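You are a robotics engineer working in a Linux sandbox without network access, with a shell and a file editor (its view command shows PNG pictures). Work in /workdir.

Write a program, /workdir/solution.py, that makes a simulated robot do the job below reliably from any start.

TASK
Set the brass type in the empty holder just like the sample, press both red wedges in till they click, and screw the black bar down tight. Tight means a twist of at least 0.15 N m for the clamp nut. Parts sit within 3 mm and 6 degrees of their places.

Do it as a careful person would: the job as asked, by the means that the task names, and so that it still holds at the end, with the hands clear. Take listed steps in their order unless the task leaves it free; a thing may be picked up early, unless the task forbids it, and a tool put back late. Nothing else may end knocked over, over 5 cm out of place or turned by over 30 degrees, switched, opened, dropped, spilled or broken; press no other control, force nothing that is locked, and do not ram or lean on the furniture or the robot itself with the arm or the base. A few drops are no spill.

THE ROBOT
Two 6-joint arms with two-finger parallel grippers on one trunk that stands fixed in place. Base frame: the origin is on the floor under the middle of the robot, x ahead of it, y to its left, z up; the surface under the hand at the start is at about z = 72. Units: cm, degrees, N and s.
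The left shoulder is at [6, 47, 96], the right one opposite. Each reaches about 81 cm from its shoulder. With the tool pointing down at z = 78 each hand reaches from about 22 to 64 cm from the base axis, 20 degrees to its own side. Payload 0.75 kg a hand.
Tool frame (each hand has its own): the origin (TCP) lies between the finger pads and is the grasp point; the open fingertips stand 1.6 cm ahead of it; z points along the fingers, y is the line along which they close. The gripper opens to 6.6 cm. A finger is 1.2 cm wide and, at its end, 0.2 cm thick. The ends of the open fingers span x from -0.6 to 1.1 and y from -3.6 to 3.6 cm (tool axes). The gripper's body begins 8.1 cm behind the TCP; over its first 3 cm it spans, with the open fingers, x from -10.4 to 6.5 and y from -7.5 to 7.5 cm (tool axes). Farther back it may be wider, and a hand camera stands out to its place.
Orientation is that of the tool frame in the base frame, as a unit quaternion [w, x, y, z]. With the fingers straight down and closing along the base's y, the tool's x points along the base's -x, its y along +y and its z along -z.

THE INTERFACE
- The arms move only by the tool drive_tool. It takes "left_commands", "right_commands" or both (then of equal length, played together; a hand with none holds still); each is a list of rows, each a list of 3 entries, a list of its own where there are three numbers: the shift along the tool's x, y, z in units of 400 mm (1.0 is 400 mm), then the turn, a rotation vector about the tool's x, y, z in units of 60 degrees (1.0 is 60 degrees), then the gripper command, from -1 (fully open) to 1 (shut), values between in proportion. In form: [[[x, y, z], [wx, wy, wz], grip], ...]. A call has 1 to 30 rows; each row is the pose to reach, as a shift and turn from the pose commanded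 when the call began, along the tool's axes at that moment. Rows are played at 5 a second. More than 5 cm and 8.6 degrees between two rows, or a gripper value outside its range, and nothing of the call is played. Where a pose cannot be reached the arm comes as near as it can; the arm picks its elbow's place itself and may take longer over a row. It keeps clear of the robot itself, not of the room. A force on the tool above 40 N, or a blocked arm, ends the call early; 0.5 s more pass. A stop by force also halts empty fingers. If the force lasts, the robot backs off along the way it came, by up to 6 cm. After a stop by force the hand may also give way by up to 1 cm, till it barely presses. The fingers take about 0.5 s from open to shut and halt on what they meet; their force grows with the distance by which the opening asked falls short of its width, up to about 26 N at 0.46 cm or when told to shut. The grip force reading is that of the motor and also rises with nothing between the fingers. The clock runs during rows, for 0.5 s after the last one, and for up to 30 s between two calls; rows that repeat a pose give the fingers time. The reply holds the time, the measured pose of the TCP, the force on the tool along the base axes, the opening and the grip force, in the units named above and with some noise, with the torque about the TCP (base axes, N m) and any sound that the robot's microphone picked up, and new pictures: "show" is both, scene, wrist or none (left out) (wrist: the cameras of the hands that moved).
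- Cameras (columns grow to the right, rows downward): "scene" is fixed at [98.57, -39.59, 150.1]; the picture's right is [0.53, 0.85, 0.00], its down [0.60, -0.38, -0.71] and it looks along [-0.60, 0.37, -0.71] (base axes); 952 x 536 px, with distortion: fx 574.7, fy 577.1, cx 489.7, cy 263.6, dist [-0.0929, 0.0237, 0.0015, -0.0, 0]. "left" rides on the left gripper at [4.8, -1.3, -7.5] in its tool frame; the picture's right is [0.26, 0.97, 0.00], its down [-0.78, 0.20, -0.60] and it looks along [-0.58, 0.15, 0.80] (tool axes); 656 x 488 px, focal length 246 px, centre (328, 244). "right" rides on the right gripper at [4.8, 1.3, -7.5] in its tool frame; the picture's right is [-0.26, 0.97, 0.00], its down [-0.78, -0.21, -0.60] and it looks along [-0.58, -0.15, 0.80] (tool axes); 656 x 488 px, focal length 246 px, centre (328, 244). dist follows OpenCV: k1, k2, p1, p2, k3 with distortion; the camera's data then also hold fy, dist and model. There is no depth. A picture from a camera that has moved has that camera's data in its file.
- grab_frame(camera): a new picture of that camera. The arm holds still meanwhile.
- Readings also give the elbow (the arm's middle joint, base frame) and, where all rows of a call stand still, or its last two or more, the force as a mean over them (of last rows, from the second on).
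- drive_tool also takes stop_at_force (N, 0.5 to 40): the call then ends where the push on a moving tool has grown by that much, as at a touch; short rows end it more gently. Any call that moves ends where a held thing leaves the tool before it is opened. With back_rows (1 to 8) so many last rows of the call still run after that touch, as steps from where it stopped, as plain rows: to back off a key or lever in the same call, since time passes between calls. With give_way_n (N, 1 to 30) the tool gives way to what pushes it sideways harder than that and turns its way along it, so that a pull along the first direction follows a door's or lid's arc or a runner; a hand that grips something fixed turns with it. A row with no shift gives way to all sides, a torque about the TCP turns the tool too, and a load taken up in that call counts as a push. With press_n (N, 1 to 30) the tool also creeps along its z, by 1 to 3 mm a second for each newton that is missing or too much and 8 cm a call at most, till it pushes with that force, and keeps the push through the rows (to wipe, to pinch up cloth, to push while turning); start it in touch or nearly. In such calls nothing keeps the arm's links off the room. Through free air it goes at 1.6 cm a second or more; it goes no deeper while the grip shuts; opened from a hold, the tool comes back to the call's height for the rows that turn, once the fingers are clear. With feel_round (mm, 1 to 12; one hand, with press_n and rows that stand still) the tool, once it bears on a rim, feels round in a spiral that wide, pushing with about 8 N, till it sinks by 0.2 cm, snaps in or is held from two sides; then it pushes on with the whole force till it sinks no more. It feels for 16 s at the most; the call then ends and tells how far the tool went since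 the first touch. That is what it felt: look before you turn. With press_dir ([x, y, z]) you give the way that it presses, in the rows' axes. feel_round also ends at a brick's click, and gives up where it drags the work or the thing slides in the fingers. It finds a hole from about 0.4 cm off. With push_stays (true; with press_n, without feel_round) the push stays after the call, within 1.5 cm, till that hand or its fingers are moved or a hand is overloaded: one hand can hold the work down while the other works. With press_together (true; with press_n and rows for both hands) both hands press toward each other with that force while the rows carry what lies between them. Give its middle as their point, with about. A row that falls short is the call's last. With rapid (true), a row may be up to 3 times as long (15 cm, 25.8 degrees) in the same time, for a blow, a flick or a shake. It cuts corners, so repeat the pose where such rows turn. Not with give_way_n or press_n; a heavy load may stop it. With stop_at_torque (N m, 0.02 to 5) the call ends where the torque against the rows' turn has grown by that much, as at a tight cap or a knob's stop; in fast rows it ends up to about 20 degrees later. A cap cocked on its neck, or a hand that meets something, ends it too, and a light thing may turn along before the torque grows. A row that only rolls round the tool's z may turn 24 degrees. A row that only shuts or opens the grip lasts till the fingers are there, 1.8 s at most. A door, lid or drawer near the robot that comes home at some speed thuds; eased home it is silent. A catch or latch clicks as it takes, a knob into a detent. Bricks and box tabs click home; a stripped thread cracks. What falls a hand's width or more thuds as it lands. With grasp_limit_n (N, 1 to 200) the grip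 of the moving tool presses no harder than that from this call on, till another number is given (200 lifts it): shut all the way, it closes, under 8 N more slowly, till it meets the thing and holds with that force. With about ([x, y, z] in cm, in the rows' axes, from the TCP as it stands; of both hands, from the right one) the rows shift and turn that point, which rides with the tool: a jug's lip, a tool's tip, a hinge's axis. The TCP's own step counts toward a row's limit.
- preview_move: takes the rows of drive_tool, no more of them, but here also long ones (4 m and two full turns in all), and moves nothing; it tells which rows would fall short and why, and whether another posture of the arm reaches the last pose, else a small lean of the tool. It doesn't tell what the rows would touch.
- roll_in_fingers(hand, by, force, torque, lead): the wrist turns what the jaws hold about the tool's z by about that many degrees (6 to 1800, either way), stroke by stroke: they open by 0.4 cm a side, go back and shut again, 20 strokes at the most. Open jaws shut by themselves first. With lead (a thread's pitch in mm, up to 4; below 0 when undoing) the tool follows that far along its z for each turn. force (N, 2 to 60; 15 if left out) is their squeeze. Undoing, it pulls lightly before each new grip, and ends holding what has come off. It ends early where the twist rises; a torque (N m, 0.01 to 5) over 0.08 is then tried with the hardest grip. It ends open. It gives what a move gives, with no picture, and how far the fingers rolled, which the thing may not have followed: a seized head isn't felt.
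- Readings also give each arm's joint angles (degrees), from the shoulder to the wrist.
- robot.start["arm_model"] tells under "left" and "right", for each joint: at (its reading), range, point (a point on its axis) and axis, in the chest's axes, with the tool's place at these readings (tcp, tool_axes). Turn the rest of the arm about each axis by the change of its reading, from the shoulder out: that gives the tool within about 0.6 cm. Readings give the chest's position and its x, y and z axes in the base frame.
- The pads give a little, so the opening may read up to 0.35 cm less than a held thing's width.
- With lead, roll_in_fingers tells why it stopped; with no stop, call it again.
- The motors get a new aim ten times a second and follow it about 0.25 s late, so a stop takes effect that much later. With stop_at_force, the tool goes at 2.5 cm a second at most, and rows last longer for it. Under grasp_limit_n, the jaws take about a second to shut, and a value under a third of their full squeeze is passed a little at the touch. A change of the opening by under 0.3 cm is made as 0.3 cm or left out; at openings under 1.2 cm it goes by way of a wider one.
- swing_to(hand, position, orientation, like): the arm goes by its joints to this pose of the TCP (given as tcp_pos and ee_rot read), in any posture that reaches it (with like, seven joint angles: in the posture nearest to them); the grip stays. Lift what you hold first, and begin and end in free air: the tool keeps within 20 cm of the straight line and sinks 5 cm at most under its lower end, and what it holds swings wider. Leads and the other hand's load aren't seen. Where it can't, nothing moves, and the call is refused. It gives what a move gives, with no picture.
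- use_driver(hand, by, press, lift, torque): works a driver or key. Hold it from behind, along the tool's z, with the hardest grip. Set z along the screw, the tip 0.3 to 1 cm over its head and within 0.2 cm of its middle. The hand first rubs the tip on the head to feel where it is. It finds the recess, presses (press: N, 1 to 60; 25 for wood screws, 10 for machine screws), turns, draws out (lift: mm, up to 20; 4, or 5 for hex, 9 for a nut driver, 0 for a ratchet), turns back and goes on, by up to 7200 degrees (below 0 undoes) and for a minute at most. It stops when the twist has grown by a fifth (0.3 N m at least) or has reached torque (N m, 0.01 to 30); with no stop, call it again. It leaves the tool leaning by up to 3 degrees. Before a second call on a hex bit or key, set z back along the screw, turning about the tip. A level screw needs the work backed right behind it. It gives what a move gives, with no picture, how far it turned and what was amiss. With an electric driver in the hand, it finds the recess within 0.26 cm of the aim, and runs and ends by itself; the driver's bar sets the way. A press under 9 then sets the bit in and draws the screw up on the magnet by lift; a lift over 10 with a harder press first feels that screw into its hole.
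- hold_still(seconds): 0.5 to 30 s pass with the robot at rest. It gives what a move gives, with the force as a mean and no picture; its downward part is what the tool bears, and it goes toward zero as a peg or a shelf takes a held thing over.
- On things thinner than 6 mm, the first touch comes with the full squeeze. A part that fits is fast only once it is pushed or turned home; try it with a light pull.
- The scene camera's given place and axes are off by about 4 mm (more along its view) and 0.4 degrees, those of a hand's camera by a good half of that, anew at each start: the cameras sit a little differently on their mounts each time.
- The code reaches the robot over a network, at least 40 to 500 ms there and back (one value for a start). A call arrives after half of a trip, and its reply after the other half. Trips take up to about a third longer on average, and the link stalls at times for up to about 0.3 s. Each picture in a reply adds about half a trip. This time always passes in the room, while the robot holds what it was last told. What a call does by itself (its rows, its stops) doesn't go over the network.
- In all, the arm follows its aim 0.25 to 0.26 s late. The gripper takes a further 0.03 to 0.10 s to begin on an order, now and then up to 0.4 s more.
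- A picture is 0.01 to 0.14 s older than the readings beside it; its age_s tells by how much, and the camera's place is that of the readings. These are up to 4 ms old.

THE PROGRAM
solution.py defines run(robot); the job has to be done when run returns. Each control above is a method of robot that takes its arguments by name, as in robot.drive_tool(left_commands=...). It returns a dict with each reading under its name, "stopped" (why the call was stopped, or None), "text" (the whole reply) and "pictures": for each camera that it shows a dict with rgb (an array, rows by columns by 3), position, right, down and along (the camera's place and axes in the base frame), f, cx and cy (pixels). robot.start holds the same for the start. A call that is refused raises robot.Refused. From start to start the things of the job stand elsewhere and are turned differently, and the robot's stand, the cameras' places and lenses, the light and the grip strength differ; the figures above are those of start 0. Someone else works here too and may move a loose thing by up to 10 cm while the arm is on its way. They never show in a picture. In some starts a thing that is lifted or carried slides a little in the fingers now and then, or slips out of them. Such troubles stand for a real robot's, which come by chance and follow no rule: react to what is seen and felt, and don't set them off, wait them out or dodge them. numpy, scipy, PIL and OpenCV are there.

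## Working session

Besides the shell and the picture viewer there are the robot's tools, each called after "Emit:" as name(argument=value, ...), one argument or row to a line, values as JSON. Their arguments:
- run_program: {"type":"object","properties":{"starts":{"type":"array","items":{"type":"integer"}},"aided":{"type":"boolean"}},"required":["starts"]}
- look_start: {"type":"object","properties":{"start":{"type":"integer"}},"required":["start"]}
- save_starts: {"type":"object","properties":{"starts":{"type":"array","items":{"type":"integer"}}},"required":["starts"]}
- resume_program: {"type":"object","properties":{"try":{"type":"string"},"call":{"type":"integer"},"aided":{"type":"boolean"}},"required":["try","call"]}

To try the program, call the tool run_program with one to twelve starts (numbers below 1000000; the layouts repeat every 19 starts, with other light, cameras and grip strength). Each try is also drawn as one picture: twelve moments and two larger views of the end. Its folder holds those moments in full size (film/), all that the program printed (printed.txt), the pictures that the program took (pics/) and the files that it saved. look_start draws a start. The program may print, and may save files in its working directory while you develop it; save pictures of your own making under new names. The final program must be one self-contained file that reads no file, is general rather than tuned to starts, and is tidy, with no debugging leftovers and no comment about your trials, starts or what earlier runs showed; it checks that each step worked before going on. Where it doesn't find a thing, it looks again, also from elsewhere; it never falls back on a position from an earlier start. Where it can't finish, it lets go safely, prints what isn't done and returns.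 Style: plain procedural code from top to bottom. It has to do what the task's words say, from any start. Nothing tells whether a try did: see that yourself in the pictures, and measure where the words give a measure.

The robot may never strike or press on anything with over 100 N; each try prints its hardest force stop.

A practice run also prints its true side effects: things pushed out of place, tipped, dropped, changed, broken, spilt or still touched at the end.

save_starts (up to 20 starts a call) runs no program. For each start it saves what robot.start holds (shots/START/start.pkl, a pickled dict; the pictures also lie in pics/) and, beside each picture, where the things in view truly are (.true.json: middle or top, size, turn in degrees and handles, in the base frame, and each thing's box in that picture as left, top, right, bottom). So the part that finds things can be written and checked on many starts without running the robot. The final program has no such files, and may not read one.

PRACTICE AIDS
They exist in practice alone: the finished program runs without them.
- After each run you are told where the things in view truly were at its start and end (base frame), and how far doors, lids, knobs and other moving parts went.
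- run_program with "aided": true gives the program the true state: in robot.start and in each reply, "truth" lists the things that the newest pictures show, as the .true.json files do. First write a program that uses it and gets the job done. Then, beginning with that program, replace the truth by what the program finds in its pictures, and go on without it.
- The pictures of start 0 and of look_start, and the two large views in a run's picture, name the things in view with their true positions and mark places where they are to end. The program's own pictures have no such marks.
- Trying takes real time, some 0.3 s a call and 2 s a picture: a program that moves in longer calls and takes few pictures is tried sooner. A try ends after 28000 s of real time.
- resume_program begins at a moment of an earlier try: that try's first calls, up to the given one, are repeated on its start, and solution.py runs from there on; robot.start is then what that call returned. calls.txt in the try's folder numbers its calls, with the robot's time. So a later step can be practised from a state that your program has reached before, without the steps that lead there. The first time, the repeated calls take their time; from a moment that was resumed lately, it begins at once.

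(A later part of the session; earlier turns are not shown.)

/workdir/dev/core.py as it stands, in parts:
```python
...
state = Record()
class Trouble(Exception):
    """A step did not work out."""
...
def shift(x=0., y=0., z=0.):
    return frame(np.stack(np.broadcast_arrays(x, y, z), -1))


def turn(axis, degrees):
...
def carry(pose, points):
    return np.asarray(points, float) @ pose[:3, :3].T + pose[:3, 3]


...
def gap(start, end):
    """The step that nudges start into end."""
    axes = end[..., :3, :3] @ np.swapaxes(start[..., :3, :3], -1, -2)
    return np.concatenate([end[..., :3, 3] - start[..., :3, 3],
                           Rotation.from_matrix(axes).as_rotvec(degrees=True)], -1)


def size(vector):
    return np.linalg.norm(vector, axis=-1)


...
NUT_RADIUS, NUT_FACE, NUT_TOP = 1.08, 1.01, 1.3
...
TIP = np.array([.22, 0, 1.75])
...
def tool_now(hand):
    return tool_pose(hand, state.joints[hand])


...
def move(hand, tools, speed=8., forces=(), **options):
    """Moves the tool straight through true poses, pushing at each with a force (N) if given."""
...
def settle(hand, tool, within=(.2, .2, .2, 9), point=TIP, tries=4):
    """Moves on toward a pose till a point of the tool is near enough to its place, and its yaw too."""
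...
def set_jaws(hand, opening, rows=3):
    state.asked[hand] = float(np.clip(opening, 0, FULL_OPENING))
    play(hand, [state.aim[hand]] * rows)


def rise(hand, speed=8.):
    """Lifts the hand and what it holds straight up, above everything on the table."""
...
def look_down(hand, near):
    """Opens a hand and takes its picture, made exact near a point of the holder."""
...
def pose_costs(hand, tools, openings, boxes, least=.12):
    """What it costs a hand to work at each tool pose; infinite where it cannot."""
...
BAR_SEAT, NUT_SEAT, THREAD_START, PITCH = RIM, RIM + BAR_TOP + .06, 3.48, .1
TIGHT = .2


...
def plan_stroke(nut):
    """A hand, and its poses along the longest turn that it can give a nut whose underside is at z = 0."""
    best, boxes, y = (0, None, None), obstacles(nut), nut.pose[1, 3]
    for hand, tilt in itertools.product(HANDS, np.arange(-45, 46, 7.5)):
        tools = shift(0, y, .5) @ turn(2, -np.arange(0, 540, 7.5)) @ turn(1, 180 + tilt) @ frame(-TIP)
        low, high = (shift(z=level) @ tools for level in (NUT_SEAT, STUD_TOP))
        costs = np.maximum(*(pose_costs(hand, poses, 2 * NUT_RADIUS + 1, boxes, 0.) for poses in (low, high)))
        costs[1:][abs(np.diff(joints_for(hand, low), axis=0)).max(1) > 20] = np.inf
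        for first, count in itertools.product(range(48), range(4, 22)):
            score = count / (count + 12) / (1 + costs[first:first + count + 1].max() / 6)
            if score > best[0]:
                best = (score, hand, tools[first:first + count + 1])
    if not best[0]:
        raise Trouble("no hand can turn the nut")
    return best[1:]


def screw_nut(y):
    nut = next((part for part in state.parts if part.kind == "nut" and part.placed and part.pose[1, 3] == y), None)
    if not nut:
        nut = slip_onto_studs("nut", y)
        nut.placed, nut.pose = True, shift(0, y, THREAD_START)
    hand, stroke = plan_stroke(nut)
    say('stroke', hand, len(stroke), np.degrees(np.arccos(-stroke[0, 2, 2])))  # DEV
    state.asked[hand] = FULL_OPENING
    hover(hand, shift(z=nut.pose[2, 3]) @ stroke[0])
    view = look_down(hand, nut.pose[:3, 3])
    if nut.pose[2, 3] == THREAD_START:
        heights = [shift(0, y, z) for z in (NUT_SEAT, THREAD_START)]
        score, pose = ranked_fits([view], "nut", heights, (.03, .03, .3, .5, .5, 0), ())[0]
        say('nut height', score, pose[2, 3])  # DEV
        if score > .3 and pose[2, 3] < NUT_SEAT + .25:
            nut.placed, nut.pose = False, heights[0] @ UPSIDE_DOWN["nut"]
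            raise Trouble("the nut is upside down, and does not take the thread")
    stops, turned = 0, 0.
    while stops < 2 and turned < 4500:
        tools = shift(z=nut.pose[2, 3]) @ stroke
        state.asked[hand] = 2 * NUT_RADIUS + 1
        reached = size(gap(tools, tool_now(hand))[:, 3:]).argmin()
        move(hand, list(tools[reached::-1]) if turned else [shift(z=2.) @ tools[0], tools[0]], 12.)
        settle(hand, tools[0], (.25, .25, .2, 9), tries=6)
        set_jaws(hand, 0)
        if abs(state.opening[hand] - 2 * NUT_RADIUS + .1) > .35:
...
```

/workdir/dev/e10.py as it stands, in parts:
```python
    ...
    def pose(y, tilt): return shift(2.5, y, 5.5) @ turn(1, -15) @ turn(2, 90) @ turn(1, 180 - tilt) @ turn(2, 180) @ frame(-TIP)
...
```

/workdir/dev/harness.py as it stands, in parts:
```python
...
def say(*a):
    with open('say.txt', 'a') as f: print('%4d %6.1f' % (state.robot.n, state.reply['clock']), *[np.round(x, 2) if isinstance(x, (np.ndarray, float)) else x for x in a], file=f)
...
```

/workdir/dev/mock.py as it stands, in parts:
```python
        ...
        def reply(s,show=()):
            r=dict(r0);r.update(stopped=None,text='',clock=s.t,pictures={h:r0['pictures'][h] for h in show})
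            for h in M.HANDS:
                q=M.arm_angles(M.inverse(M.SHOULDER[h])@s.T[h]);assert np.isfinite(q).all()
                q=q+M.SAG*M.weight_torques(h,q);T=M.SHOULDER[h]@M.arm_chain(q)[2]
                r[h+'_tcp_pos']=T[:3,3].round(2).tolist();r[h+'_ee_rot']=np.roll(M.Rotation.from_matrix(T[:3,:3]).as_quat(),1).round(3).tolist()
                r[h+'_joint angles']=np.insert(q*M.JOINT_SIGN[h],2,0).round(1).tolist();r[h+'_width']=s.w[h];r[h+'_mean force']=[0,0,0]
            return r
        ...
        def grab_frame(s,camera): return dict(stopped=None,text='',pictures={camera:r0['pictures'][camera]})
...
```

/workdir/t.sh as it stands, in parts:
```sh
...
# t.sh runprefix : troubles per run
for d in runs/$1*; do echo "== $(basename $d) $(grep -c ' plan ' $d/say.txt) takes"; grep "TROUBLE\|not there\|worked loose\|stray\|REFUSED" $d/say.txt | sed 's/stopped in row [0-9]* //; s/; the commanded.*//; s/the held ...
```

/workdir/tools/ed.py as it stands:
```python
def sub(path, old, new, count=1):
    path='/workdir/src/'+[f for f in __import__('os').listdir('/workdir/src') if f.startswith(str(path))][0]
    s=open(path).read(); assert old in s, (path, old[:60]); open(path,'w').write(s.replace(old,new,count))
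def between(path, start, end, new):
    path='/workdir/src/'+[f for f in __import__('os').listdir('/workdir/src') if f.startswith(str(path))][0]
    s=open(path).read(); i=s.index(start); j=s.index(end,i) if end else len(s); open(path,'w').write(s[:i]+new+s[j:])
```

```bash
cd /workdir; for s in 1039 1033; do echo == $s; grep " Y0\? \| S \| open \|stroke\|TROUBLE" runs/070_start$s/say.txt | sed 's/  */ /g; s/\b0\././g; s/\[ /[/; s/ \]/]/' | cut -d' ' -f4- | cut -c1-90; done
```

```text
== 1039
missing K E P S flower W A R M wedge bar nut
missing K E P S flower W A R M wedge nut
missing K E P S flower W A R M wedge nut
stroke right 19 15.0
Y0 (-18.0, 76.1)
Y 135.0 (-152.0, 76.1) .01
Y 270.0 (70.0, 76.1) .06
Y 2115.0 (23.0, 75.6) -.01
S 2122.5 (15.0, 75.6) .11 2.07 23.2 [-.02 .1 -.08] 
S 2130.0 (8.0, 75.6) .01 2.07 22.3 [-. .1 .2] 
S 2137.5 (.0, 75.6) .03 2.07 23.1 [.01 .11 .15] 
S 2145.0 (-7.0, 75.6) .01 2.07 22.6 [.03 .1 .25] 
S 2152.5 (-14.0, 75.5) .02 2.07 22.7 [.04 .09 .42] 
S 2160.0 (-22.0, 75.5) .08 2.07 22.9 [.06 .09 .15] 
S 2167.5 (-28.0, 75.5) .19 2.07 23.1 [.07 .07 .38] 
S 2175.0 (-32.0, 75.5) .24 2.07 23.4 [.09 .07 .63] 
open (-32.0, 75.5)
S 2182.5 (-33.0, 75.5) .17 2.09 22.8 [-.02 .16 .4] 
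S 2190.0 (-33.0, 75.5) .10 2.09 23.4 [.01 .17 .2] 
S 2197.5 (-33.0, 75.5) .06 2.07 22.9 [.04 .16 .28] 
S 2205.0 (-33.0, 75.5) .22 2.07 23.4 [.03 .1 .48] 
S 2212.5 (-34.0, 75.5) .20 2.09 22.8 [.05 .08 .25] 
S 2220.0 (-34.0, 75.5) .10 2.09 22.9 [.08 .11 .21] 
S 2227.5 (-34.0, 75.5) .05 2.07 22.8 [.07 .06 .39] 
S 2235.0 (-34.0, 75.5) .17 2.07 22.8 [.1 .06 .5] 
open (-34.0, 75.5)
S 2242.5 (-34.0, 75.5) .21 2.09 23.1 [-.01 .16 .61] 
S 2250.0 (-34.0, 75.5) .11 2.09 22.9 [.03 .25 .53] 
S 2257.5 (-34.0, 75.5) .06 2.07 22.9 [.06 .2 .17] 
S 2265.0 (-34.0, 75.5) .16 2.07 22.6 [.05 .14 .32] 
S 2272.5 (-35.0, 75.5) .18 2.09 24.0 [.06 .09 .62] 
S 2280.0 (-35.0, 75.5) .12 2.09 22.4 [.05 .09 .24] 
S 2287.5 (-35.0, 75.5) -.03 2.07 22.8 [.07 .07 -.14] 
S 2295.0 (-35.0, 75.5) .16 2.07 22.6 [.07 .07 .26] 
open (-35.0, 75.5)
stroke left 9 30.0
Y0 (-44.0, 76.1)
Y 60.0 (-106.0, 76.1) -.01
Y 120.0 (-169.0, 76.1) -.00
Y 180.0 (129.0, 76.1) -.01
Y 240.0 (68.0, 76.1) -.01
Y 2115.0 (-8.0, 75.6) -.05
S 2122.5 (-15.0, 75.6) -.02 2.09 23.4 [.03 .03 .11] 
S 2130.0 (-23.0, 75.6) -.04 2.09 23.0 [.02 -.01 -.] 
S 2137.5 (-30.0, 75.6) .01 2.09 23.1 [.04 .01 .29] 
S 2145.0 (-37.0, 75.5) -.03 2.09 23.3 [.02 -. .19] 
S 2152.5 (-42.0, 75.5) .04 2.09 23.0 [-.04 . .2] 
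S 2160.0 (-44.0, 75.5) .04 2.07 23.1 [-.02 .04 .14] 
S 2167.5 (-46.0, 75.5) .04 2.05 23.4 [-.07 .09 -.03] 
S 2175.0 (-52.0, 75.5) .11 2.05 23.1 [-.04 .08 .12] 
open (-52.0, 75.5)
S 2182.5 (-56.0, 75.5) .17 2.07 22.8 [-.03 -. .4] 
S 2190.0 (-58.0, 75.5) .19 2.09 22.8 [.07 -.01 .38] 
S 2197.5 (-59.0, 75.5) .08 2.09 22.8 [.09 -.03 .55] 
S 2205.0 (-59.0, 75.5) .06 2.07 22.9 [.03 -.02 .04] 
S 2212.5 (-59.0, 75.5) .16 2.05 23.0 [-.05 .05 .41] 
S 2220.0 (-59.0, 75.5) .15 2.07 22.9 [-.1 .11 .19] 
S 2227.5 (-59.0, 75.5) .12 2.09 22.9 [-.1 .16 .35] 
S 2235.0 (-59.0, 75.5) -.06 2.07 22.7 [-.06 .16 -.08] 
open (-59.0, 75.5)
S 2242.5 (-59.0, 75.5) .13 2.05 23.1 [.02 .03 .52] 
S 2250.0 (-60.0, 75.5) .24 2.07 23.1 [-.04 .02 .19] 
S 2257.5 (-60.0, 75.5) .16 2.09 22.9 [-.03 .02 .12] 
S 2265.0 (-60.0, 75.5) .10 2.07 22.9 [.02 -.01 .34] 
S 2272.5 (-60.0, 75.5) .14 2.05 22.9 [-.04 .05 .23] 
S 2280.0 (-60.0, 75.5) .17 2.05 22.6 [-.13 .15 .33] 
S 2287.5 (-61.0, 75.5) .11 2.05 23.2 [-.17 .27 .43] 
S 2295.0 (-61.0, 75.5) .17 2.0 22.9 [-.16 .43 .08] 
open (-61.0, 75.5)
== 1033
missing K E P S flower W A R M wedge bar nut
missing K E P S flower W A M wedge nut
missing K E P S flower W A M wedge nut
stroke right 22 .0
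Y0 (-64.0, 76.1)
Y 157.5 (138.0, 76.1) .07
Y 315.0 (-21.0, 76.1) .05
Y 2115.0 (-21.0, 75.6) .07
S 2122.5 (-28.0, 75.6) .08 2.05 32.4 [.06 -.11 .16] 
S 2130.0 (-35.0, 75.6) .05 2.05 33.4 [.03 -.12 .24] 
S 2137.5 (-43.0, 75.6) .02 2.05 33.2 [.01 -.13 .15] 
S 2145.0 (-50.0, 75.6) .04 2.05 32.6 [-.01 -.13 -.06] 
S 2152.5 (-57.0, 75.6) .04 2.05 33.3 [-.03 -.13 .26] 
S 2160.0 (-65.0, 75.5) .03 2.05 32.9 [-.03 -.11 .02] 
S 2167.5 (-69.0, 75.5) .14 2.03 33.0 [-.01 -.07 .29] 
S 2175.0 (-75.0, 75.5) .18 2.03 33.1 [-.01 -.04 .55] 
open (-75.0, 75.5)
S 2182.5 (-79.0, 75.5) .25 2.03 33.3 [.05 -.13 .73] 
S 2190.0 (-84.0, 75.5) .34 2.05 33.1 [.03 -.11 .75] 
S 2197.5 (-85.0, 75.5) .27 2.09 33.5 [.01 -.05 .8] 
S 2205.0 (-85.0, 75.5) .07 2.09 33.3 [. -.04 .19] 
S 2212.5 (-85.0, 75.5) .12 2.05 33.4 [-. .03 .46] 
S 2220.0 (-86.0, 75.5) .30 2.05 32.8 [-.01 .01 .92] 
S 2227.5 (-86.0, 75.5) .24 2.07 33.2 [-.03 -.01 1.06] 
S 2235.0 (-86.0, 75.5) .18 2.09 33.4 [-.01 .01 .64] 
open (-86.0, 75.5)
S 2242.5 (-86.0, 75.5) .10 2.05 32.4 [-. -. -.05] 
S 2250.0 (-86.0, 75.5) .27 2.03 33.0 [-.02 .02 .7] 
S 2257.5 (-87.0, 75.5) .25 2.07 33.1 [-.01 .02 .45] 
S 2265.0 (-87.0, 75.5) .20 2.09 32.7 [-.01 -.04 .49] 
S 2272.5 (-87.0, 75.5) .17 2.05 32.9 [-.02 -.04 .68] 
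S 2280.0 (-87.0, 75.5) .24 2.03 32.8 [-.01 -.03 .71] 
S 2287.5 (-88.0, 75.5) .30 2.05 33.3 [-.02 -.01 1.14] 
S 2295.0 (-88.0, 75.5) .22 2.09 33.2 [-.05 -.05 .92] 
open (-88.0, 75.5)
stroke left 22 .0
Y0 (-103.0, 76.1)
Y 157.5 (100.0, 76.1) .02
Y 315.0 (-57.0, 76.1) .06
Y 2115.0 (-41.0, 75.6) .10
S 2122.5 (-47.0, 75.6) .04 2.07 32.8 [-.03 -.05 .17] 
S 2130.0 (-55.0, 75.6) .07 2.07 33.5 [-.03 -.04 .45] 
S 2137.5 (-62.0, 75.6) .06 2.07 32.8 [-.02 -.02 .08] 
S 2145.0 (-70.0, 75.6) .07 2.07 32.9 [-.03 -.02 .11] 
S 2152.5 (-77.0, 75.6) .04 2.07 33.4 [-.02 -.01 -.09] 
S 2160.0 (-84.0, 75.6) .07 2.07 33.3 [-.04 -.01 .29] 
S 2167.5 (-92.0, 75.6) .04 2.07 33.6 [-.04 -.02 -.1] 
S 2175.0 (-99.0, 75.5) .08 2.07 33.4 [-.05 . .45] 
open (-99.0, 75.5)
S 2182.5 (-105.0, 75.5) .14 2.07 32.8 [-.05 -.09 .53] 
S 2190.0 (-108.0, 75.5) .10 2.05 32.9 [.01 -.04 .32] 
S 2197.5 (-113.0, 75.5) .17 2.03 32.7 [. -.03 .54] 
S 2205.0 (-118.0, 75.5) .25 2.03 32.7 [-.02 -.03 .71] 
S 2212.5 (-123.0, 75.5) .34 2.05 33.3 [-. -.02 .9] 
S 2220.0 (-126.0, 75.5) .27 2.07 32.8 [.02 -. .66] 
S 2227.5 (-126.0, 75.5) .22 2.09 32.9 [-.01 -. .4] 
S 2235.0 (-126.0, 75.5) .10 2.05 32.9 [-.08 .03 .05] 
open (-126.0, 75.5)
S 2242.5 (-126.0, 75.5) .27 2.03 32.8 [-.13 -.16 .42] 
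S 2250.0 (-126.0, 75.5) .33 2.03 32.9 [-.25 -.19 .65] 
S 2257.5 (-127.0, 75.5) .12 2.05 33.3 [-.41 -.22 -.14] 
S 2265.0 (-127.0, 75.5) .22 2.0 33.1 [-.57 -.18 .18] 
S 2272.5 (-127.0, 75.5) -.00 1.96 32.5 [-.7 -.12 -.23] 
S 2280.0 (-127.0, 75.5) .11 1.85 32.8 [-.85 .02 -.26] 
S 2287.5 (-127.0, 75.5) .02 1.75 32.8 [-.95 .12 -.59] 
S 2295.0 (-127.0, 75.5) .06 1.57 33.3 [-1.02 .29 -.11] 
open (-127.0, 75.5)
```

```bash
cd /workdir/tools && python - <<'EOF'
from ed import *
between(90, '    stops, turned = 0, 0.', None, '''    move(hand, [shift(z=nut.pose[2, 3] + 2) @ stroke[0]], 12.)
    run_down(nut, hand, stroke)
    tight = tighten(nut, hand, stroke[:7])
    rise(hand)
    if not tight or nut.pose[2, 3] > NUT_SEAT + .25:
        raise Trouble("the nut is not down tight")
''')
sub(90, '''def screw_nut(y):''', '''def grip_nut(nut, hand, stroke):
    """Takes a nut anew where a stroke begins. Gives the hand's poses as they follow the thread."""
    tools = shift(z=nut.pose[2, 3] - PITCH / 360 * NUT_STEP * np.arange(len(stroke))) @ stroke
    state.asked[hand] = NUT_OPENING
    move(hand, list(tools[steps_done(hand, tools)::-1]), 12.)
    settle(hand, tools[0], (.25, .25, .2, 9), tries=6)
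    set_jaws(hand, 0)
    if abs(state.opening[hand] - 2 * NUT_RADIUS + .1) > .35:
        set_jaws(hand, NUT_OPENING)
        raise Trouble("the fingers missed the nut")
    return tools


def steps_done(hand, tools):
    return size(gap(tools, tool_now(hand))[:, 3:]).argmin()


def end_stroke(nut, hand, tools):
    nut.pose[2, 3] = max(tools[steps_done(hand, tools), 2, 3] - tools[0, 2, 3] + nut.pose[2, 3], NUT_SEAT)
    say('turned', steps_done(hand, tools), (nut.pose[2, 3] - NUT_SEAT) * 3600, state.opening[hand], carry(tool_now(hand), TIP))  # DEV
    set_jaws(hand, NUT_OPENING, 2)


def run_down(nut, hand, stroke):
    """Spins a nut down in long strokes, till it is a sixth of a turn short of the bar or meets something."""
    for _ in range(100):
        steps = round(((nut.pose[2, 3] - NUT_SEAT) * 360 / PITCH - 60) / NUT_STEP)
        if steps < 1:
            return
        tools = grip_nut(nut, hand, stroke)
        free = move(hand, list(tools[1:steps + 1]), 12., stop_at_torque=.2)
        end_stroke(nut, hand, tools)
        if not free:
            return


def tighten(nut, hand, stroke):
    """Turns a nut on in small steps till it is finger tight: it has resisted so often that the jaws slide round it.

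    The twist is read at the wrist's last joint; the first steps tell that joint's own friction.
    """
    twists = []
    while len(twists) < 90:
        tools = grip_nut(nut, hand, stroke)
        for tool in tools[1:]:
            move(hand, [tool], 12.)
            along = tool_now(hand)[:3, 2]
            twists.append(np.dot(state.reply[hand + "_wrist_torque"], along) / along[2])
            last = np.array(twists[-12:]) - min(np.median(twists[:5]), .05)
            tight = (last > .1).sum() >= 6 and last.max() > TIGHT
            say('twist', twists[-1], last[-1], size((carry(tool_now(hand), TIP) - carry(tool, TIP))[:2]), probe(nut))  # DEV
            if tight or size((carry(tool_now(hand), TIP) - carry(tool, TIP))[:2]) > .35:
                break
        end_stroke(nut, hand, tools)
        if tight:
            return True
    return False


def screw_nut(y):''')
sub(90, '''TIGHT = .2
''', '''NUT_OPENING, NUT_STEP, TIGHT = 2 * NUT_RADIUS + 1, 7.5, .15
''')
sub(90, "turn(2, -np.arange(0, 540, 7.5))", "turn(2, -np.arange(0, 540, NUT_STEP))")
sub(90, "pose_costs(hand, poses, 2 * NUT_RADIUS + 1, boxes, 0.)", "pose_costs(hand, poses, NUT_OPENING, boxes, 0.)")
sub(90, '''    view = look_down(hand, nut.pose[:3, 3])
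''', '''    view = look_down(hand, nut.pose[:3, 3])
    say('Y0', probe(nut))  # DEV
''')
EOF
cd .. && cat >> dev/harness.py <<'EOF'
def probe(nut):
    if 'truth' not in state.robot.start: return ''
    r = state.robot.grab_frame(camera='scene')
    t = [t for t in r.get('truth', []) if 'nut' in t['name'] and t['centre'][2] > 74.5]
    t.sort(key=lambda t: t['centre'][1] * np.sign(nut.pose[1, 3]))
    return (t[-1]['yaw'], t[-1]['centre'][2]) if t else None
EOF
cat src/50*
```

```text
# ---------------------------------------------------------------- the parts

# A part's frame lies in the middle of its underside, as it stands in the holder. A type's x is its width.
WIDTH = {"K": 2.1, "E": 1.8, "P": 1.9, "S": 2., "W": 2.7, "A": 2.3, "R": 2.2, "M": 2.4, "flower": 2.5, "wedge": 1.6}
FOOT_HALF, FOOT_TOP, BODY_HALF, BODY_TOP, GLYPH_TOP = 1.4, .6, 1., 3.1, 3.27
WEDGE_HALF, WEDGE_TOP = 1.05, 2.4
BAR_LENGTH, BAR_HALF, BAR_TOP, BORE = 22.8, 1.35, 1., .36
KNOB_RADIUS, KNOB_FACE, KNOB_TOP = .8, .71, 2.4
NUT_RADIUS, NUT_FACE, NUT_TOP = 1.08, 1.01, 1.3
LETTERS = {  # Outlines of the mirrored letters in tenths of a mm, with the metal on their left.
    "E": "-67 -77 67 -77 67 77 -61 77 -61 51 31 51 31 15 -55 15 -55 -12 31 -12 31 -49 -67 -49",
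    "K": "-82 -77 -39 -77 19 -8 41 -24 41 -77 79 -77 79 77 41 77 41 10 -34 77 -77 77 -7 12",
    "M": "-98 -77 -61 -77 -60 35 -16 -77 17 -77 60 35 61 -77 98 -77 98 77 43 77 0 -35 -43 77 -98 77",
    "W": "-66 -77 -25 -77 0 33 26 -77 67 -77 110 77 73 77 47 -40 20 77 -20 77 -47 -40 -73 77 -110 77",
    "A": "-93 -77 -52 -77 -35 -39 35 -39 52 -77 93 -77 25 77 -25 77, 0 48 25 -12 -25 -12",
    "P": "35 -77 71 -77 71 77 -14 77 -42 72 -60 60 -70 44 -72 20 -60 -5 -44 -17 -24 -23 35 -23,"
         "35 50 35 3 -14 3 -27 9 -33 22 -31 35 -24 45 -10 50",
    "R": "-85 -77 -42 -77 0 -19 46 -19 46 -77 83 -77 83 77 -16 77 -48 72 -67 59 -78 38 -76 18 -62 -3 -40 -14,"
         "46 51 46 8 -16 8 -30 12 -39 22 -39 38 -30 47 -16 51",
    "S": "-58 66 -70 50 -71 40 -38 36 -22 51 9 54 23 50 30 42 30 34 23 26 13 22 -39 12 -59 4 -75 -14 -77 -32 -73 -49 "
         "-54 -67 -24 -77 8 -78 34 -74 59 -62 76 -42 75 -32 42 -28 29 -43 14 -50 -12 -51 -32 -45 -39 -37 -39 -28 "
         "-26 -17 32 -4 57 7 68 24 69 42 63 57 42 72 14 78 -10 79 -34 76"}
GLYPHS = {kind: [np.array(line.split(), float).reshape(-1, 2) / 100 for line in text.split(",")]
          for kind, text in LETTERS.items()}
GLYPHS["flower"] = [circle(*petal, .275, 12)[:, :2] for petal in circle(0, 0, 0, .575, 6)] + [circle(0, 0, 0, .2, 12)[:, :2]]
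SOLIDS = {kind: [((-WIDTH[kind] / 2, -FOOT_HALF, 0), (WIDTH[kind] / 2, FOOT_HALF, FOOT_TOP)),
                 ((-WIDTH[kind] / 2, -BODY_HALF, 0), (WIDTH[kind] / 2, BODY_HALF, BODY_TOP))] for kind in GLYPHS}
SOLIDS["wedge"] = [((-WIDTH["wedge"] / 2, -WEDGE_HALF, 0), (WIDTH["wedge"] / 2, WEDGE_HALF, WEDGE_TOP))]
SOLIDS["nut"] = [((-NUT_RADIUS, -NUT_RADIUS, 0), (NUT_RADIUS, NUT_RADIUS, NUT_TOP))]
SOLIDS["bar"] = [((-BAR_LENGTH / 2, -BAR_HALF, 0), (BAR_LENGTH / 2, BAR_HALF, BAR_TOP)),
                 ((-KNOB_RADIUS, -KNOB_RADIUS, 0), (KNOB_RADIUS, KNOB_RADIUS, KNOB_TOP))]
BRASS, RED, BRIGHTER = (.5, .5, -1, STEP), (1, -.7, -.3, STEP), (.3, .5, .2, STEP)
CUBE = np.array(list(itertools.product((-1, 1), repeat=3)))
UPSIDE_DOWN = {"wedge": shift(z=WEDGE_TOP) @ turn(1, 180), "nut": shift(z=NUT_TOP) @ turn(1, 180)}
ON_TABLE, ANYHOW = np.array([.3, .3, .02, .2, .2, 8]), np.array([.3, .3, .25, 5, 5, 5])


def part_boxes(kind, pose):
    return [box(pose, *span) for span in SOLIDS[kind]]


def part_corners(kind):
    return np.array([corner for span in SOLIDS[kind] for corner in itertools.product(*zip(*span))])


def centre_of(kind):
    return np.array([0, 0, SOLIDS[kind][-1][1][2] / 2])


@functools.cache
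def glyph_edges(kind):
    return np.vstack([edge_points(np.c_[line, np.full(len(line), GLYPH_TOP)], BRIGHTER, .12) for line in GLYPHS[kind]])


def part_edges(kind, eye, silhouette=None, plain=False):
    """The edges of a part that show from an eye in the part's frame; if plain, those of its bare shape."""
    if kind == "holder":
        return holder_edges(eye)
    if kind == "wedge":
        half = [(.63, 0), (.79, .45), (.79, WEDGE_TOP)]
        upright = turn(0, 90)
        return carry_edges(upright, prism_edges(half + [(-x, z) for x, z in half[::-1]], -WEDGE_HALF, WEDGE_HALF,
                                                carry(inverse(upright), eye), silhouette or RED, .08))
    if kind == "nut":
        if eye[2] < NUT_TOP / 2:
            return carry_edges(UPSIDE_DOWN[kind], part_edges(kind, carry(UPSIDE_DOWN[kind], eye), silhouette, plain))
        bore = edge_points(circle(0, 0, NUT_TOP, BORE, 30)[::-1], BRIGHTER)
        if eye[2] - NUT_TOP > .6 * size(eye[:2]) and not plain:
            return np.vstack([edge_points(circle(0, 0, NUT_TOP, NUT_FACE, 60), CONTRAST), bore])
        return np.vstack([prism_edges(circle(0, 0, 0, NUT_RADIUS - .03, 48), 0, NUT_TOP, eye, CONTRAST), bore])
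    if kind == "bar":
        slab = prism_edges(rectangle(-BAR_LENGTH / 2, BAR_LENGTH / 2, -BAR_HALF, BAR_HALF, 0), 0, BAR_TOP, eye, CONTRAST, .3)
        return np.vstack([slab[~behind(eye, slab[:, :3], part_boxes(kind, np.eye(4))[1:])],
                          edge_points(circle(0, 0, KNOB_TOP, KNOB_FACE, 40), (.8, .8, .4, STEP))]
                         + [edge_points(circle(x, 0, BAR_TOP, BORE)[::-1], BRIGHTER) for x in (-STUD_Y, STUD_Y)])
    half = [(FOOT_HALF, 0), (FOOT_HALF, FOOT_TOP), (BODY_HALF, FOOT_TOP), (BODY_HALF, BODY_TOP)]
    sideways = turn(2, 90) @ turn(0, 90)
    edges = carry_edges(sideways, prism_edges(half + [(-y, z) for y, z in half[::-1]], -WIDTH[kind] / 2, WIDTH[kind] / 2,
                                              carry(inverse(sideways), eye), silhouette or BRASS))
    edges = edges[~behind(eye, edges[:, :3], part_boxes(kind, np.eye(4)))]
    if eye[2] - GLYPH_TOP > .3 * size(eye[:2]) and not plain:
        edges = np.vstack([edges[edges[:, 2] < BODY_TOP - .01], glyph_edges(kind)])
    return edges


def fit_part(views, kind, pose, spread=ON_TABLE, about=None, others=(), reaches=(4, 2.5, 2), silhouette=None):
    """Moves a part's pose onto the edges in the views, within spreads along the axes of a frame.

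    Gives the pose, the share of its visible edges that were found, and how far off they lie.
    """
    about = frame(pose[:3, 3]) if about is None else about
    local, step, spread = inverse(about) @ pose, np.zeros(6), np.array(spread)
    for reach in reaches:
        sights, shown = [], 0
        for view in views:
            eye = view.pose[:3, 3]
            edges = part_edges(kind, carry(inverse(pose), eye), silhouette)
            points = carry(pose, edges[:, :3])
            edges = edges[in_sight(view, project(view, points)) & ~behind(eye, points, others, .05)]
            if len(edges):
                found, normal, strength = find_edges(view, pose, edges, reach)
                sights.append((view, edges[strength > 9, :3], found[strength > 9], normal[strength > 9]))
                shown += len(edges)
        if shown < 20:
            return pose, 0., 1.

        def misses(change):
            moved = about @ nudged(np.eye(4), (step + change) * spread) @ local
            return np.concatenate([((project(view, carry(moved, points)) - found) * normal).sum(1)
                                   for view, points, found, normal in sights])

        for tolerance in (reach / 2, reach / 4, reach / 4):
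            miss, slope = slopes(misses, 6)
            weight = .5 / (1 + (miss / tolerance)**2)
            step = step - np.linalg.solve(slope.T @ (slope * weight[:, None]) + np.eye(6), slope.T @ (weight * miss) + step)
        pose = about @ nudged(np.eye(4), step * spread) @ local
    return pose, (abs(miss) < 1).sum() / shown, float((miss**2).clip(0, 1).sum() / (len(miss) + 1e-6))


def ranked_fits(views, kind, guesses, spread, others):
    """Scores and poses of a part's fits from several guesses, the best first."""
    fits = [fit_part(views, kind, guess, spread, others=others, reaches=(10, 6, 3, 2),
                     silhouette=None if kind == "wedge" else CONTRAST) for guess in guesses]
    return sorted([(share * (1 - misfit), pose) for pose, share, misfit in fits] + [(0., np.eye(4))], key=lambda fit: -fit[0])


@functools.cache
def face_drawing(kind):
    drawing = np.zeros((161, 161), np.uint8)
    lines = GLYPHS.get(kind) or [circle(0, 0, 0, radius)[:, :2] for radius in (NUT_FACE, BORE)]
    cv2.fillPoly(drawing, [((line * 50 + 80) * 16).astype(np.int32) for line in lines], 255, cv2.LINE_AA, 4)
    return cv2.GaussianBlur(drawing.astype(np.float32), (0, 0), 3)


def standardized(values):
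    values = values - values.mean(-1, keepdims=True)
    return values / (size(values)[..., None] + 1e-6)


def face_match(view, kind, pose):
    """How well the top of a type or nut shows its pattern; 0 where it is out of sight."""
    if kind == "nut":
        points = grid(-1, 1, -1, 1, NUT_TOP, .07)
        points = points[size(points[..., :2]) < 1]
    else:
        points = grid(.1 - WIDTH[kind] / 2, WIDTH[kind] / 2 - .1, -.9, .9, GLYPH_TOP, .06).reshape(-1, 3)
    pixels = project(view, carry(pose, points))
    shows = in_sight(view, pixels)
    if shows.mean() < .75:
        return 0.
    seen, drawn = sample(view.image, pixels[None, shows])[0], sample(face_drawing(kind), points[None, shows, :2] * 50 + 80)[0]
    return float(standardized(seen @ BRIGHTER[:3]) @ standardized(drawn))


def spot_faces(view, kinds, level, zone, others=()):
    """Finds upright types or nuts that stand at a level, by the patterns on their tops."""
    top = NUT_TOP if kinds == ["nut"] else GLYPH_TOP
    places = grid(*zone, level + top, 1 / 7)
    pixels, eye = project(view, places), view.pose[:3, 3]
    picture = sample(view.image, pixels) @ np.float32(BRIGHTER[:3])
    shows = in_sight(view, pixels) & (size(places - eye) < min(36, 2 * (eye[2] - level - top)))
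    contrast = cv2.blur(picture**2, (11, 11)) - cv2.blur(picture, (11, 11))**2
    rows, columns = np.nonzero((cv2.erode(shows.astype(np.uint8), np.ones((13, 13))) > 0)[7:-7, 7:-7] & (contrast > 150)[7:-7, 7:-7])
    patch = grid(-1, 1, -1, 1, 0, 1 / 7)
    disc = size(patch) < 1.03
    choices = list(itertools.product(kinds, range(0, 360 if top == GLYPH_TOP else 1, 10)))
    patterns = np.array([sample(face_drawing(kind), carry(turn(2, -yaw), patch)[..., :2] * 50 + 80)[disc] for kind, yaw in choices])
    patches = np.lib.stride_tricks.sliding_window_view(picture, (15, 15))[rows, columns][:, disc]
    scores = standardized(patches) @ standardized(patterns).T
    places, best, finds = places[rows + 7, columns + 7] - (0, 0, top), scores.max(1), []
    while len(best) and best.max() > .6:
        place = places[best.argmax()]
        near = np.flatnonzero(size(places - place) < .45)
        best[size(places - place) < .5] = 0
        if behind(eye, place[None] + (0, 0, top), others)[0]:
            continue
        ranks, trials = scores[near].max(0), []
        while len(trials) < 4 and ranks.max() > scores[near].max() - .2:
            kind, yaw = choices[ranks.argmax()]
            pose = frame(places[near[scores[near, ranks.argmax()].argmax()]]) @ turn(2, yaw)
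            pose, share, _ = fit_part([view], kind, pose, others=others, reaches=(2.5, 2))
            trials.append(Record(kind=kind, pose=pose, share=share, match=face_match(view, kind, pose)))
            ranks[[kind == other and abs((angle - yaw + 180) % 360 - 180) < 45 for other, angle in choices]] = -1
        find = max(trials, key=lambda trial: trial.match)
        if find.kind == "flower":
            fits = [fit_part([view], "flower", find.pose @ turn(2, yaw), others=others, reaches=(2.5, 2)) for yaw in (0, 60, 120)]
            find.pose, find.share, _ = max(fits, key=lambda fit: fit[1])
        if find.match > .72 and find.share > (.52 if find.kind == "nut" else .3 if find.match > .85 else .55):
            finds.append(find)
            best[size(places - place) < 1.4] = 0
    return finds


def resting_poses(kind):
    """A part's poses on the table, each with its middle over the origin: upright, and on each of its four sides."""
    lean = 90 + np.degrees(np.arctan2(FOOT_HALF - BODY_HALF, BODY_TOP - FOOT_TOP)) * (kind in GLYPHS)
    tips = [np.eye(4), turn(1, 90), turn(0, lean), turn(1, -90), turn(0, -lean)]
    corners = [carry(tip, part_corners(kind)) for tip in tips]
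    return [shift(*-(c.max(0) + c.min(0))[:2] / 2, -c[:, 2].min()) @ tip for tip, c in zip(tips, corners)]


def draw_boxes(picture, view, boxes, corner=(0, 0)):
    for pose, half in boxes:
        points = carry(pose, CUBE * half)
        if carry(inverse(view.pose), points)[:, 2].min() > 1:
            hull = cv2.convexHull((16 * (project(view, points) - corner)).astype(np.int32))
            cv2.fillConvexPoly(picture, hull, 1, shift=4)
    return picture


def tint(view, kind):
    """Where a view shows the colour of a kind of part: red, bright steel, dark grey or brass."""
    red, green, blue = cv2.split(cv2.GaussianBlur(view.image, (0, 0), .8))
    if kind == "nut":
        return (np.minimum(red, blue) - 160).clip(0, 30) / 30
    if kind == "bar":
        blueness = np.log((blue + 15) / (red + 15))
        return np.exp(-((blueness - blueness.clip(-.2, 0)) / .14)**2) * (red < 245)
    if kind == "wedge":
        return np.minimum(red - 1.5 * green - 5, blue + 25 - .8 * green).clip(0, 12) / 12
    return np.minimum(np.minimum(red + 12, 1.5 * green) - 1.3 * blue - 12, 2.4 * green - red).clip(0, 12) / 12


def covered(view, others):
    return cv2.dilate(draw_boxes(view.hidden.copy(), view, others), np.ones((5, 5)))


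def blots(view, colour, zone, least):
    """The places where a patch of a colour, about as large as a part, shows over the table."""
    places, eye = grid(*zone, 1., .25), view.pose[:3, 3]
    cover = cv2.GaussianBlur(sample(colour, project(view, places)) * (size(places - eye) < min(36, 2 * eye[2])), (0, 0), 3)
    while cover.max() > least:
        place = places[np.unravel_index(cover.argmax(), cover.shape)]
        cover[size(places - place) < 2.2] = 0
        yield place


def spot_wedges(view, zone, others=()):
    """Finds wedges on the table by their red outlines."""
    colour, finds = tint(view, "wedge") * (1 - covered(view, others)), []
    for place in blots(view, colour, zone, .62):
        centre = project(view, place)
        half = int(2.8 * view.focal[0] / carry(inverse(view.pose), place)[2])
        slack, corner = half // 3, centre.round() - half
        window = cv2.getRectSubPix(colour, (2 * (half + slack) + 1,) * 2, tuple(corner + half))
        trials = []
        for rest in resting_poses("wedge")[:3]:
            best = (0, None)
            for yaw in range(0, 180, 10):
                pose = shift(*place[:2]) @ turn(2, yaw) @ rest
                score = likeness(window, draw_boxes(np.zeros((2 * half + 1,) * 2, np.uint8), view, part_boxes("wedge", pose), corner))
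                if score.max() > best[0]:
                    offset = np.array(np.unravel_index(score.argmax(), score.shape))[::-1] - slack
                    rays = np.c_[([centre, centre + offset] - view.centre) / view.focal, [1, 1]]
                    best = (score.max(), frame(np.diff(on_plane(view.pose, rays, 1.), axis=0)[0]) @ pose)
            if best[0] > .6:
                pose, share, _ = fit_part([view], "wedge", best[1], others=others, reaches=(3, 2, 2))
                trials.append(Record(kind="wedge", pose=pose, share=share, match=share * best[0]))
        find = max(trials, key=lambda trial: trial.match, default=None)
        if find and find.share > .65:
            finds.append(find)
    return finds


def straight_edges(view, count=12):
    """For each of some directions, how many pixels away the nearest straight edge of that direction lies."""
    image, (y, x) = np.log(view.image + 30), np.mgrid[-9:10, -9:10]
    rows, columns = np.indices(image.shape[:2])
    strengths, crests = [], []
    for angle in np.arange(count) * np.pi / count:
        across, along = y * np.cos(angle) - x * np.sin(angle), x * np.cos(angle) + y * np.sin(angle)
        kernel = across * np.exp(-across**2 / 2 - along**2 / 32)
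        strength = np.sqrt((cv2.filter2D(image, -1, np.float32(kernel / kernel.clip(0).sum()))**2).sum(-1))
        beside = [sample(strength, np.dstack([columns - side * np.sin(angle), rows + side * np.cos(angle)])) for side in (-1, 1)]
        strengths.append(strength)
        crests.append(strength >= np.maximum(*beside))
    edges = np.array(crests) & (strengths > np.maximum(.25, .85 * np.max(strengths, 0)))
    return np.array([cv2.distanceTransform(np.uint8(~found), cv2.DIST_L2, 3) for found in edges])


@functools.cache
def outlines(kind, count=36):
    """Directions all round a part's middle; for each, some points of the edges that show from there, and their length."""
    ways = unit(np.random.default_rng(0).normal(size=(400, 3)))
    shown = [part_edges(kind, centre_of(kind) + 16 * way, plain=True) for way in ways]
    edges = np.float32([rows[np.linspace(0, len(rows) - 1, count).astype(int), :6] for rows in shown])
    lengths = np.array([size(np.cross(rows[:, 3:6], way)).sum() for rows, way in zip(shown, ways)])
    return ways, edges[..., :3] - np.float32(centre_of(kind)), edges[..., 3:], lengths / lengths.mean()


def distinct(poses, step):
    """The first of each lot of poses that are alike."""
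    cells = np.c_[poses[:, :3, 3], 2 * poses[:, :3, 2], 2 * abs(poses[:, :3, 0])] // step
    return poses[np.sort(np.unique(cells, axis=0, return_index=True)[1])]


def drop_poses(kind, poses, boxes):
    """Raises or lowers poses of a part's middle till the part touches the table or the boxes."""
    origin, ground = poses[:, :3, 3].mean(0), np.zeros((481, 481), np.float32)
    for corners in sorted((carry(pose, CUBE * half) for pose, half in boxes), key=lambda corners: corners[:, 2].max()):
        cv2.fillConvexPoly(ground, cv2.convexHull(np.int32((corners - origin)[:, :2] * 10 + 240.5)), corners[:, 2].max())
    skin = np.vstack([np.linspace(a, b, int(size(a - b) / .8) + 2) for a, b in itertools.combinations(part_corners(kind), 2) if (a != b).sum() == 1])
    spots = np.float32(np.unique(skin, axis=0) - centre_of(kind)) @ np.float32(np.swapaxes(poses[:, :3, :3], 1, 2)) + np.float32(poses[:, None, :3, 3])
    poses[:, 2, 3] += (sample(cv2.erode(ground, np.ones((5, 5))), (spots - origin)[..., :2] * 10 + 240) - spots[..., 2]).max(1)
    return poses


def locate_stray(views, kind, place, parts, holder):
    """The score and the pose of a part that has come to rest anyhow near a place, on the table or on other things.

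    Many poses are dropped there, and those that fit the pictures' edges and colours best are varied further.
    """
    ways, points, directions, lengths = outlines(kind)
    corners, random, maps = np.float32(part_corners(kind) - centre_of(kind)), state.random, []
    for view in views:
        red, _, blue = cv2.split(view.image)
        hidden = covered(view, parts)
        colour = cv2.GaussianBlur((tint(view, kind) - np.float32(blue > 1.25 * red + 10)) * (1 - hidden), (0, 0), 2)
        shade = np.pad(np.where(view.hidden, 99, hidden * STUD_TOP - 1)[1:-1, 1:-1], 1, constant_values=99)
        maps.append((straight_edges(view) * size(view.pose[:3, 3] - place) / view.focal[0], colour, shade))

    def rate(poses, slack):
        axes, places = np.float32(np.swapaxes(poses[:, :3, :3], 1, 2)), np.float32(poses[:, None, :3, 3])
        scores = -.04 * poses[:, 2, 3]
        for view, (distances, colour, shade) in zip(views, maps):
            way = (((view.pose[:3, 3] - places) @ poses[:, :3, :3])[:, 0] @ ways.T).argmax(1)
            spots = points[way] @ axes + places
            pixels = project(view, spots)
            along = project(view, spots + .1 * directions[way] @ axes) - pixels
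            slant = np.rint(np.arctan2(along[..., 1], along[..., 0]) / np.pi * len(distances)).astype(int) % len(distances)
            x, y = np.moveaxis(pixels.round().clip(0, np.array(shade.shape[::-1]) - 1).astype(int), -1, 0)
            fit = (np.exp(-(distances[slant, y, x] / slack)**2) - .3) * (spots[..., 2] > shade[y, x])
            scores += fit.mean(1) * lengths[way] + .3 * sample(colour, project(view, .6 * corners @ axes + places)).mean(1)
        return scores / len(views)

    def varied(poses, scatter):
        swing = np.degrees(1 / np.sqrt((corners**2).sum(1).max() - (corners**2).max(0)))
        steps = random.normal(0, scatter, (len(poses), 6)) * np.r_[1, 1, 1, swing]
        return drop_poses(kind, poses @ nudged(np.eye(4), steps), parts + holder)

    rests = np.array(resting_poses(kind) + [turn(0, 180)])[:1 if kind == "bar" else 6, :3, :3]
    lots = [varied(frame(place + random.normal(0, 1.3, (24000, 3))) @ turn(2, random.uniform(0, 360, 24000))
                   @ frame(axes=random.choice(rests, 24000)), scatter) for scatter in (0, 0, .45, .45, .9, .9)]
    poses, scores = np.vstack(lots), np.hstack([rate(lot, .4) for lot in lots])
    for scatter, slack in ((.3, .3), (.2, .22), (.12, .16), (.08, .12)):
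        poses = varied(np.repeat(distinct(poses[np.argsort(-scores)[:4000]], 2 * scatter)[:500], 40, 0), scatter)
        scores = rate(poses, slack)
    poses = distinct(poses[np.argsort(-scores)[:2000]], .5)[:12]
    score, pose = ranked_fits(views, kind, poses @ frame(-centre_of(kind)), ANYHOW, parts + holder)[0]
    return score if kind == "bar" else scores.max(), pose


def which_way_up(view, pose, others=()):
    """Points along a wedge toward its plain end, the longer the clearer the bevel shows."""
    fits = [fit_part([view], "wedge", pose @ flip, ON_TABLE * [1, 1, 3, 2, 2, 1], others=others, reaches=(2.5, 2))
            for flip in (np.eye(4), UPSIDE_DOWN["wedge"])]
    return pose[:3, 2] * np.clip(fits[1][2] - fits[0][2], -.2, .2) * (max(fits[0][1], fits[1][1]) > .8)


def spot_bar(view, zone, others=()):
    """Finds the bar, a dark grey strip on the blue table."""
    places = grid(zone[0] - 13, zone[1] + 13, zone[2] - 13, zone[3] + 13, BAR_TOP, 1 / 3)
    pixels = project(view, places)
    shows = in_sight(view, pixels) & ~behind(view.pose[:3, 3], places.reshape(-1, 3), others).reshape(places.shape[:2])
    shows &= size(places - view.pose[:3, 3]) < 2.5 * view.pose[2, 3]
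    grey = np.float32(np.where(shows, sample(tint(view, "bar"), pixels) - .4, 0))
    scores, yaws = [], range(0, 180, 2)
    for yaw in yaws:
        x, y, _ = np.moveaxis(abs(carry(turn(2, -yaw), grid(-13, 13, -13, 13, 0, 1 / 3))), -1, 0)
        inside, around = (x < BAR_LENGTH / 2) & (y < BAR_HALF), (x < BAR_LENGTH / 2 + 1.4) & (y < BAR_HALF + 1.4)
        pattern = inside / inside.sum() - (around & ~inside) / (around & ~inside).sum()
        scores.append(cv2.matchTemplate(grey, np.float32(pattern), cv2.TM_CCORR))
    scores, places = np.array(scores), places[39:-39, 39:-39] * (1, 1, 0)
    for _ in range(6):
        k, i, j = np.unravel_index(scores.argmax(), scores.shape)
        pose, share, _ = fit_part([view], "bar", frame(places[i, j]) @ turn(2, yaws[k]), ON_TABLE * [3, 3, 1, 1, 1, 1],
                                  others=others, reaches=(8, 4, 2.5, 2))
        if share > .8 and scores.max() > .3:
            return [Record(kind="bar", pose=pose, share=share, match=share * scores.max())]
        scores[:, size(places - places[i, j]) < 5] = 0
    return []
```

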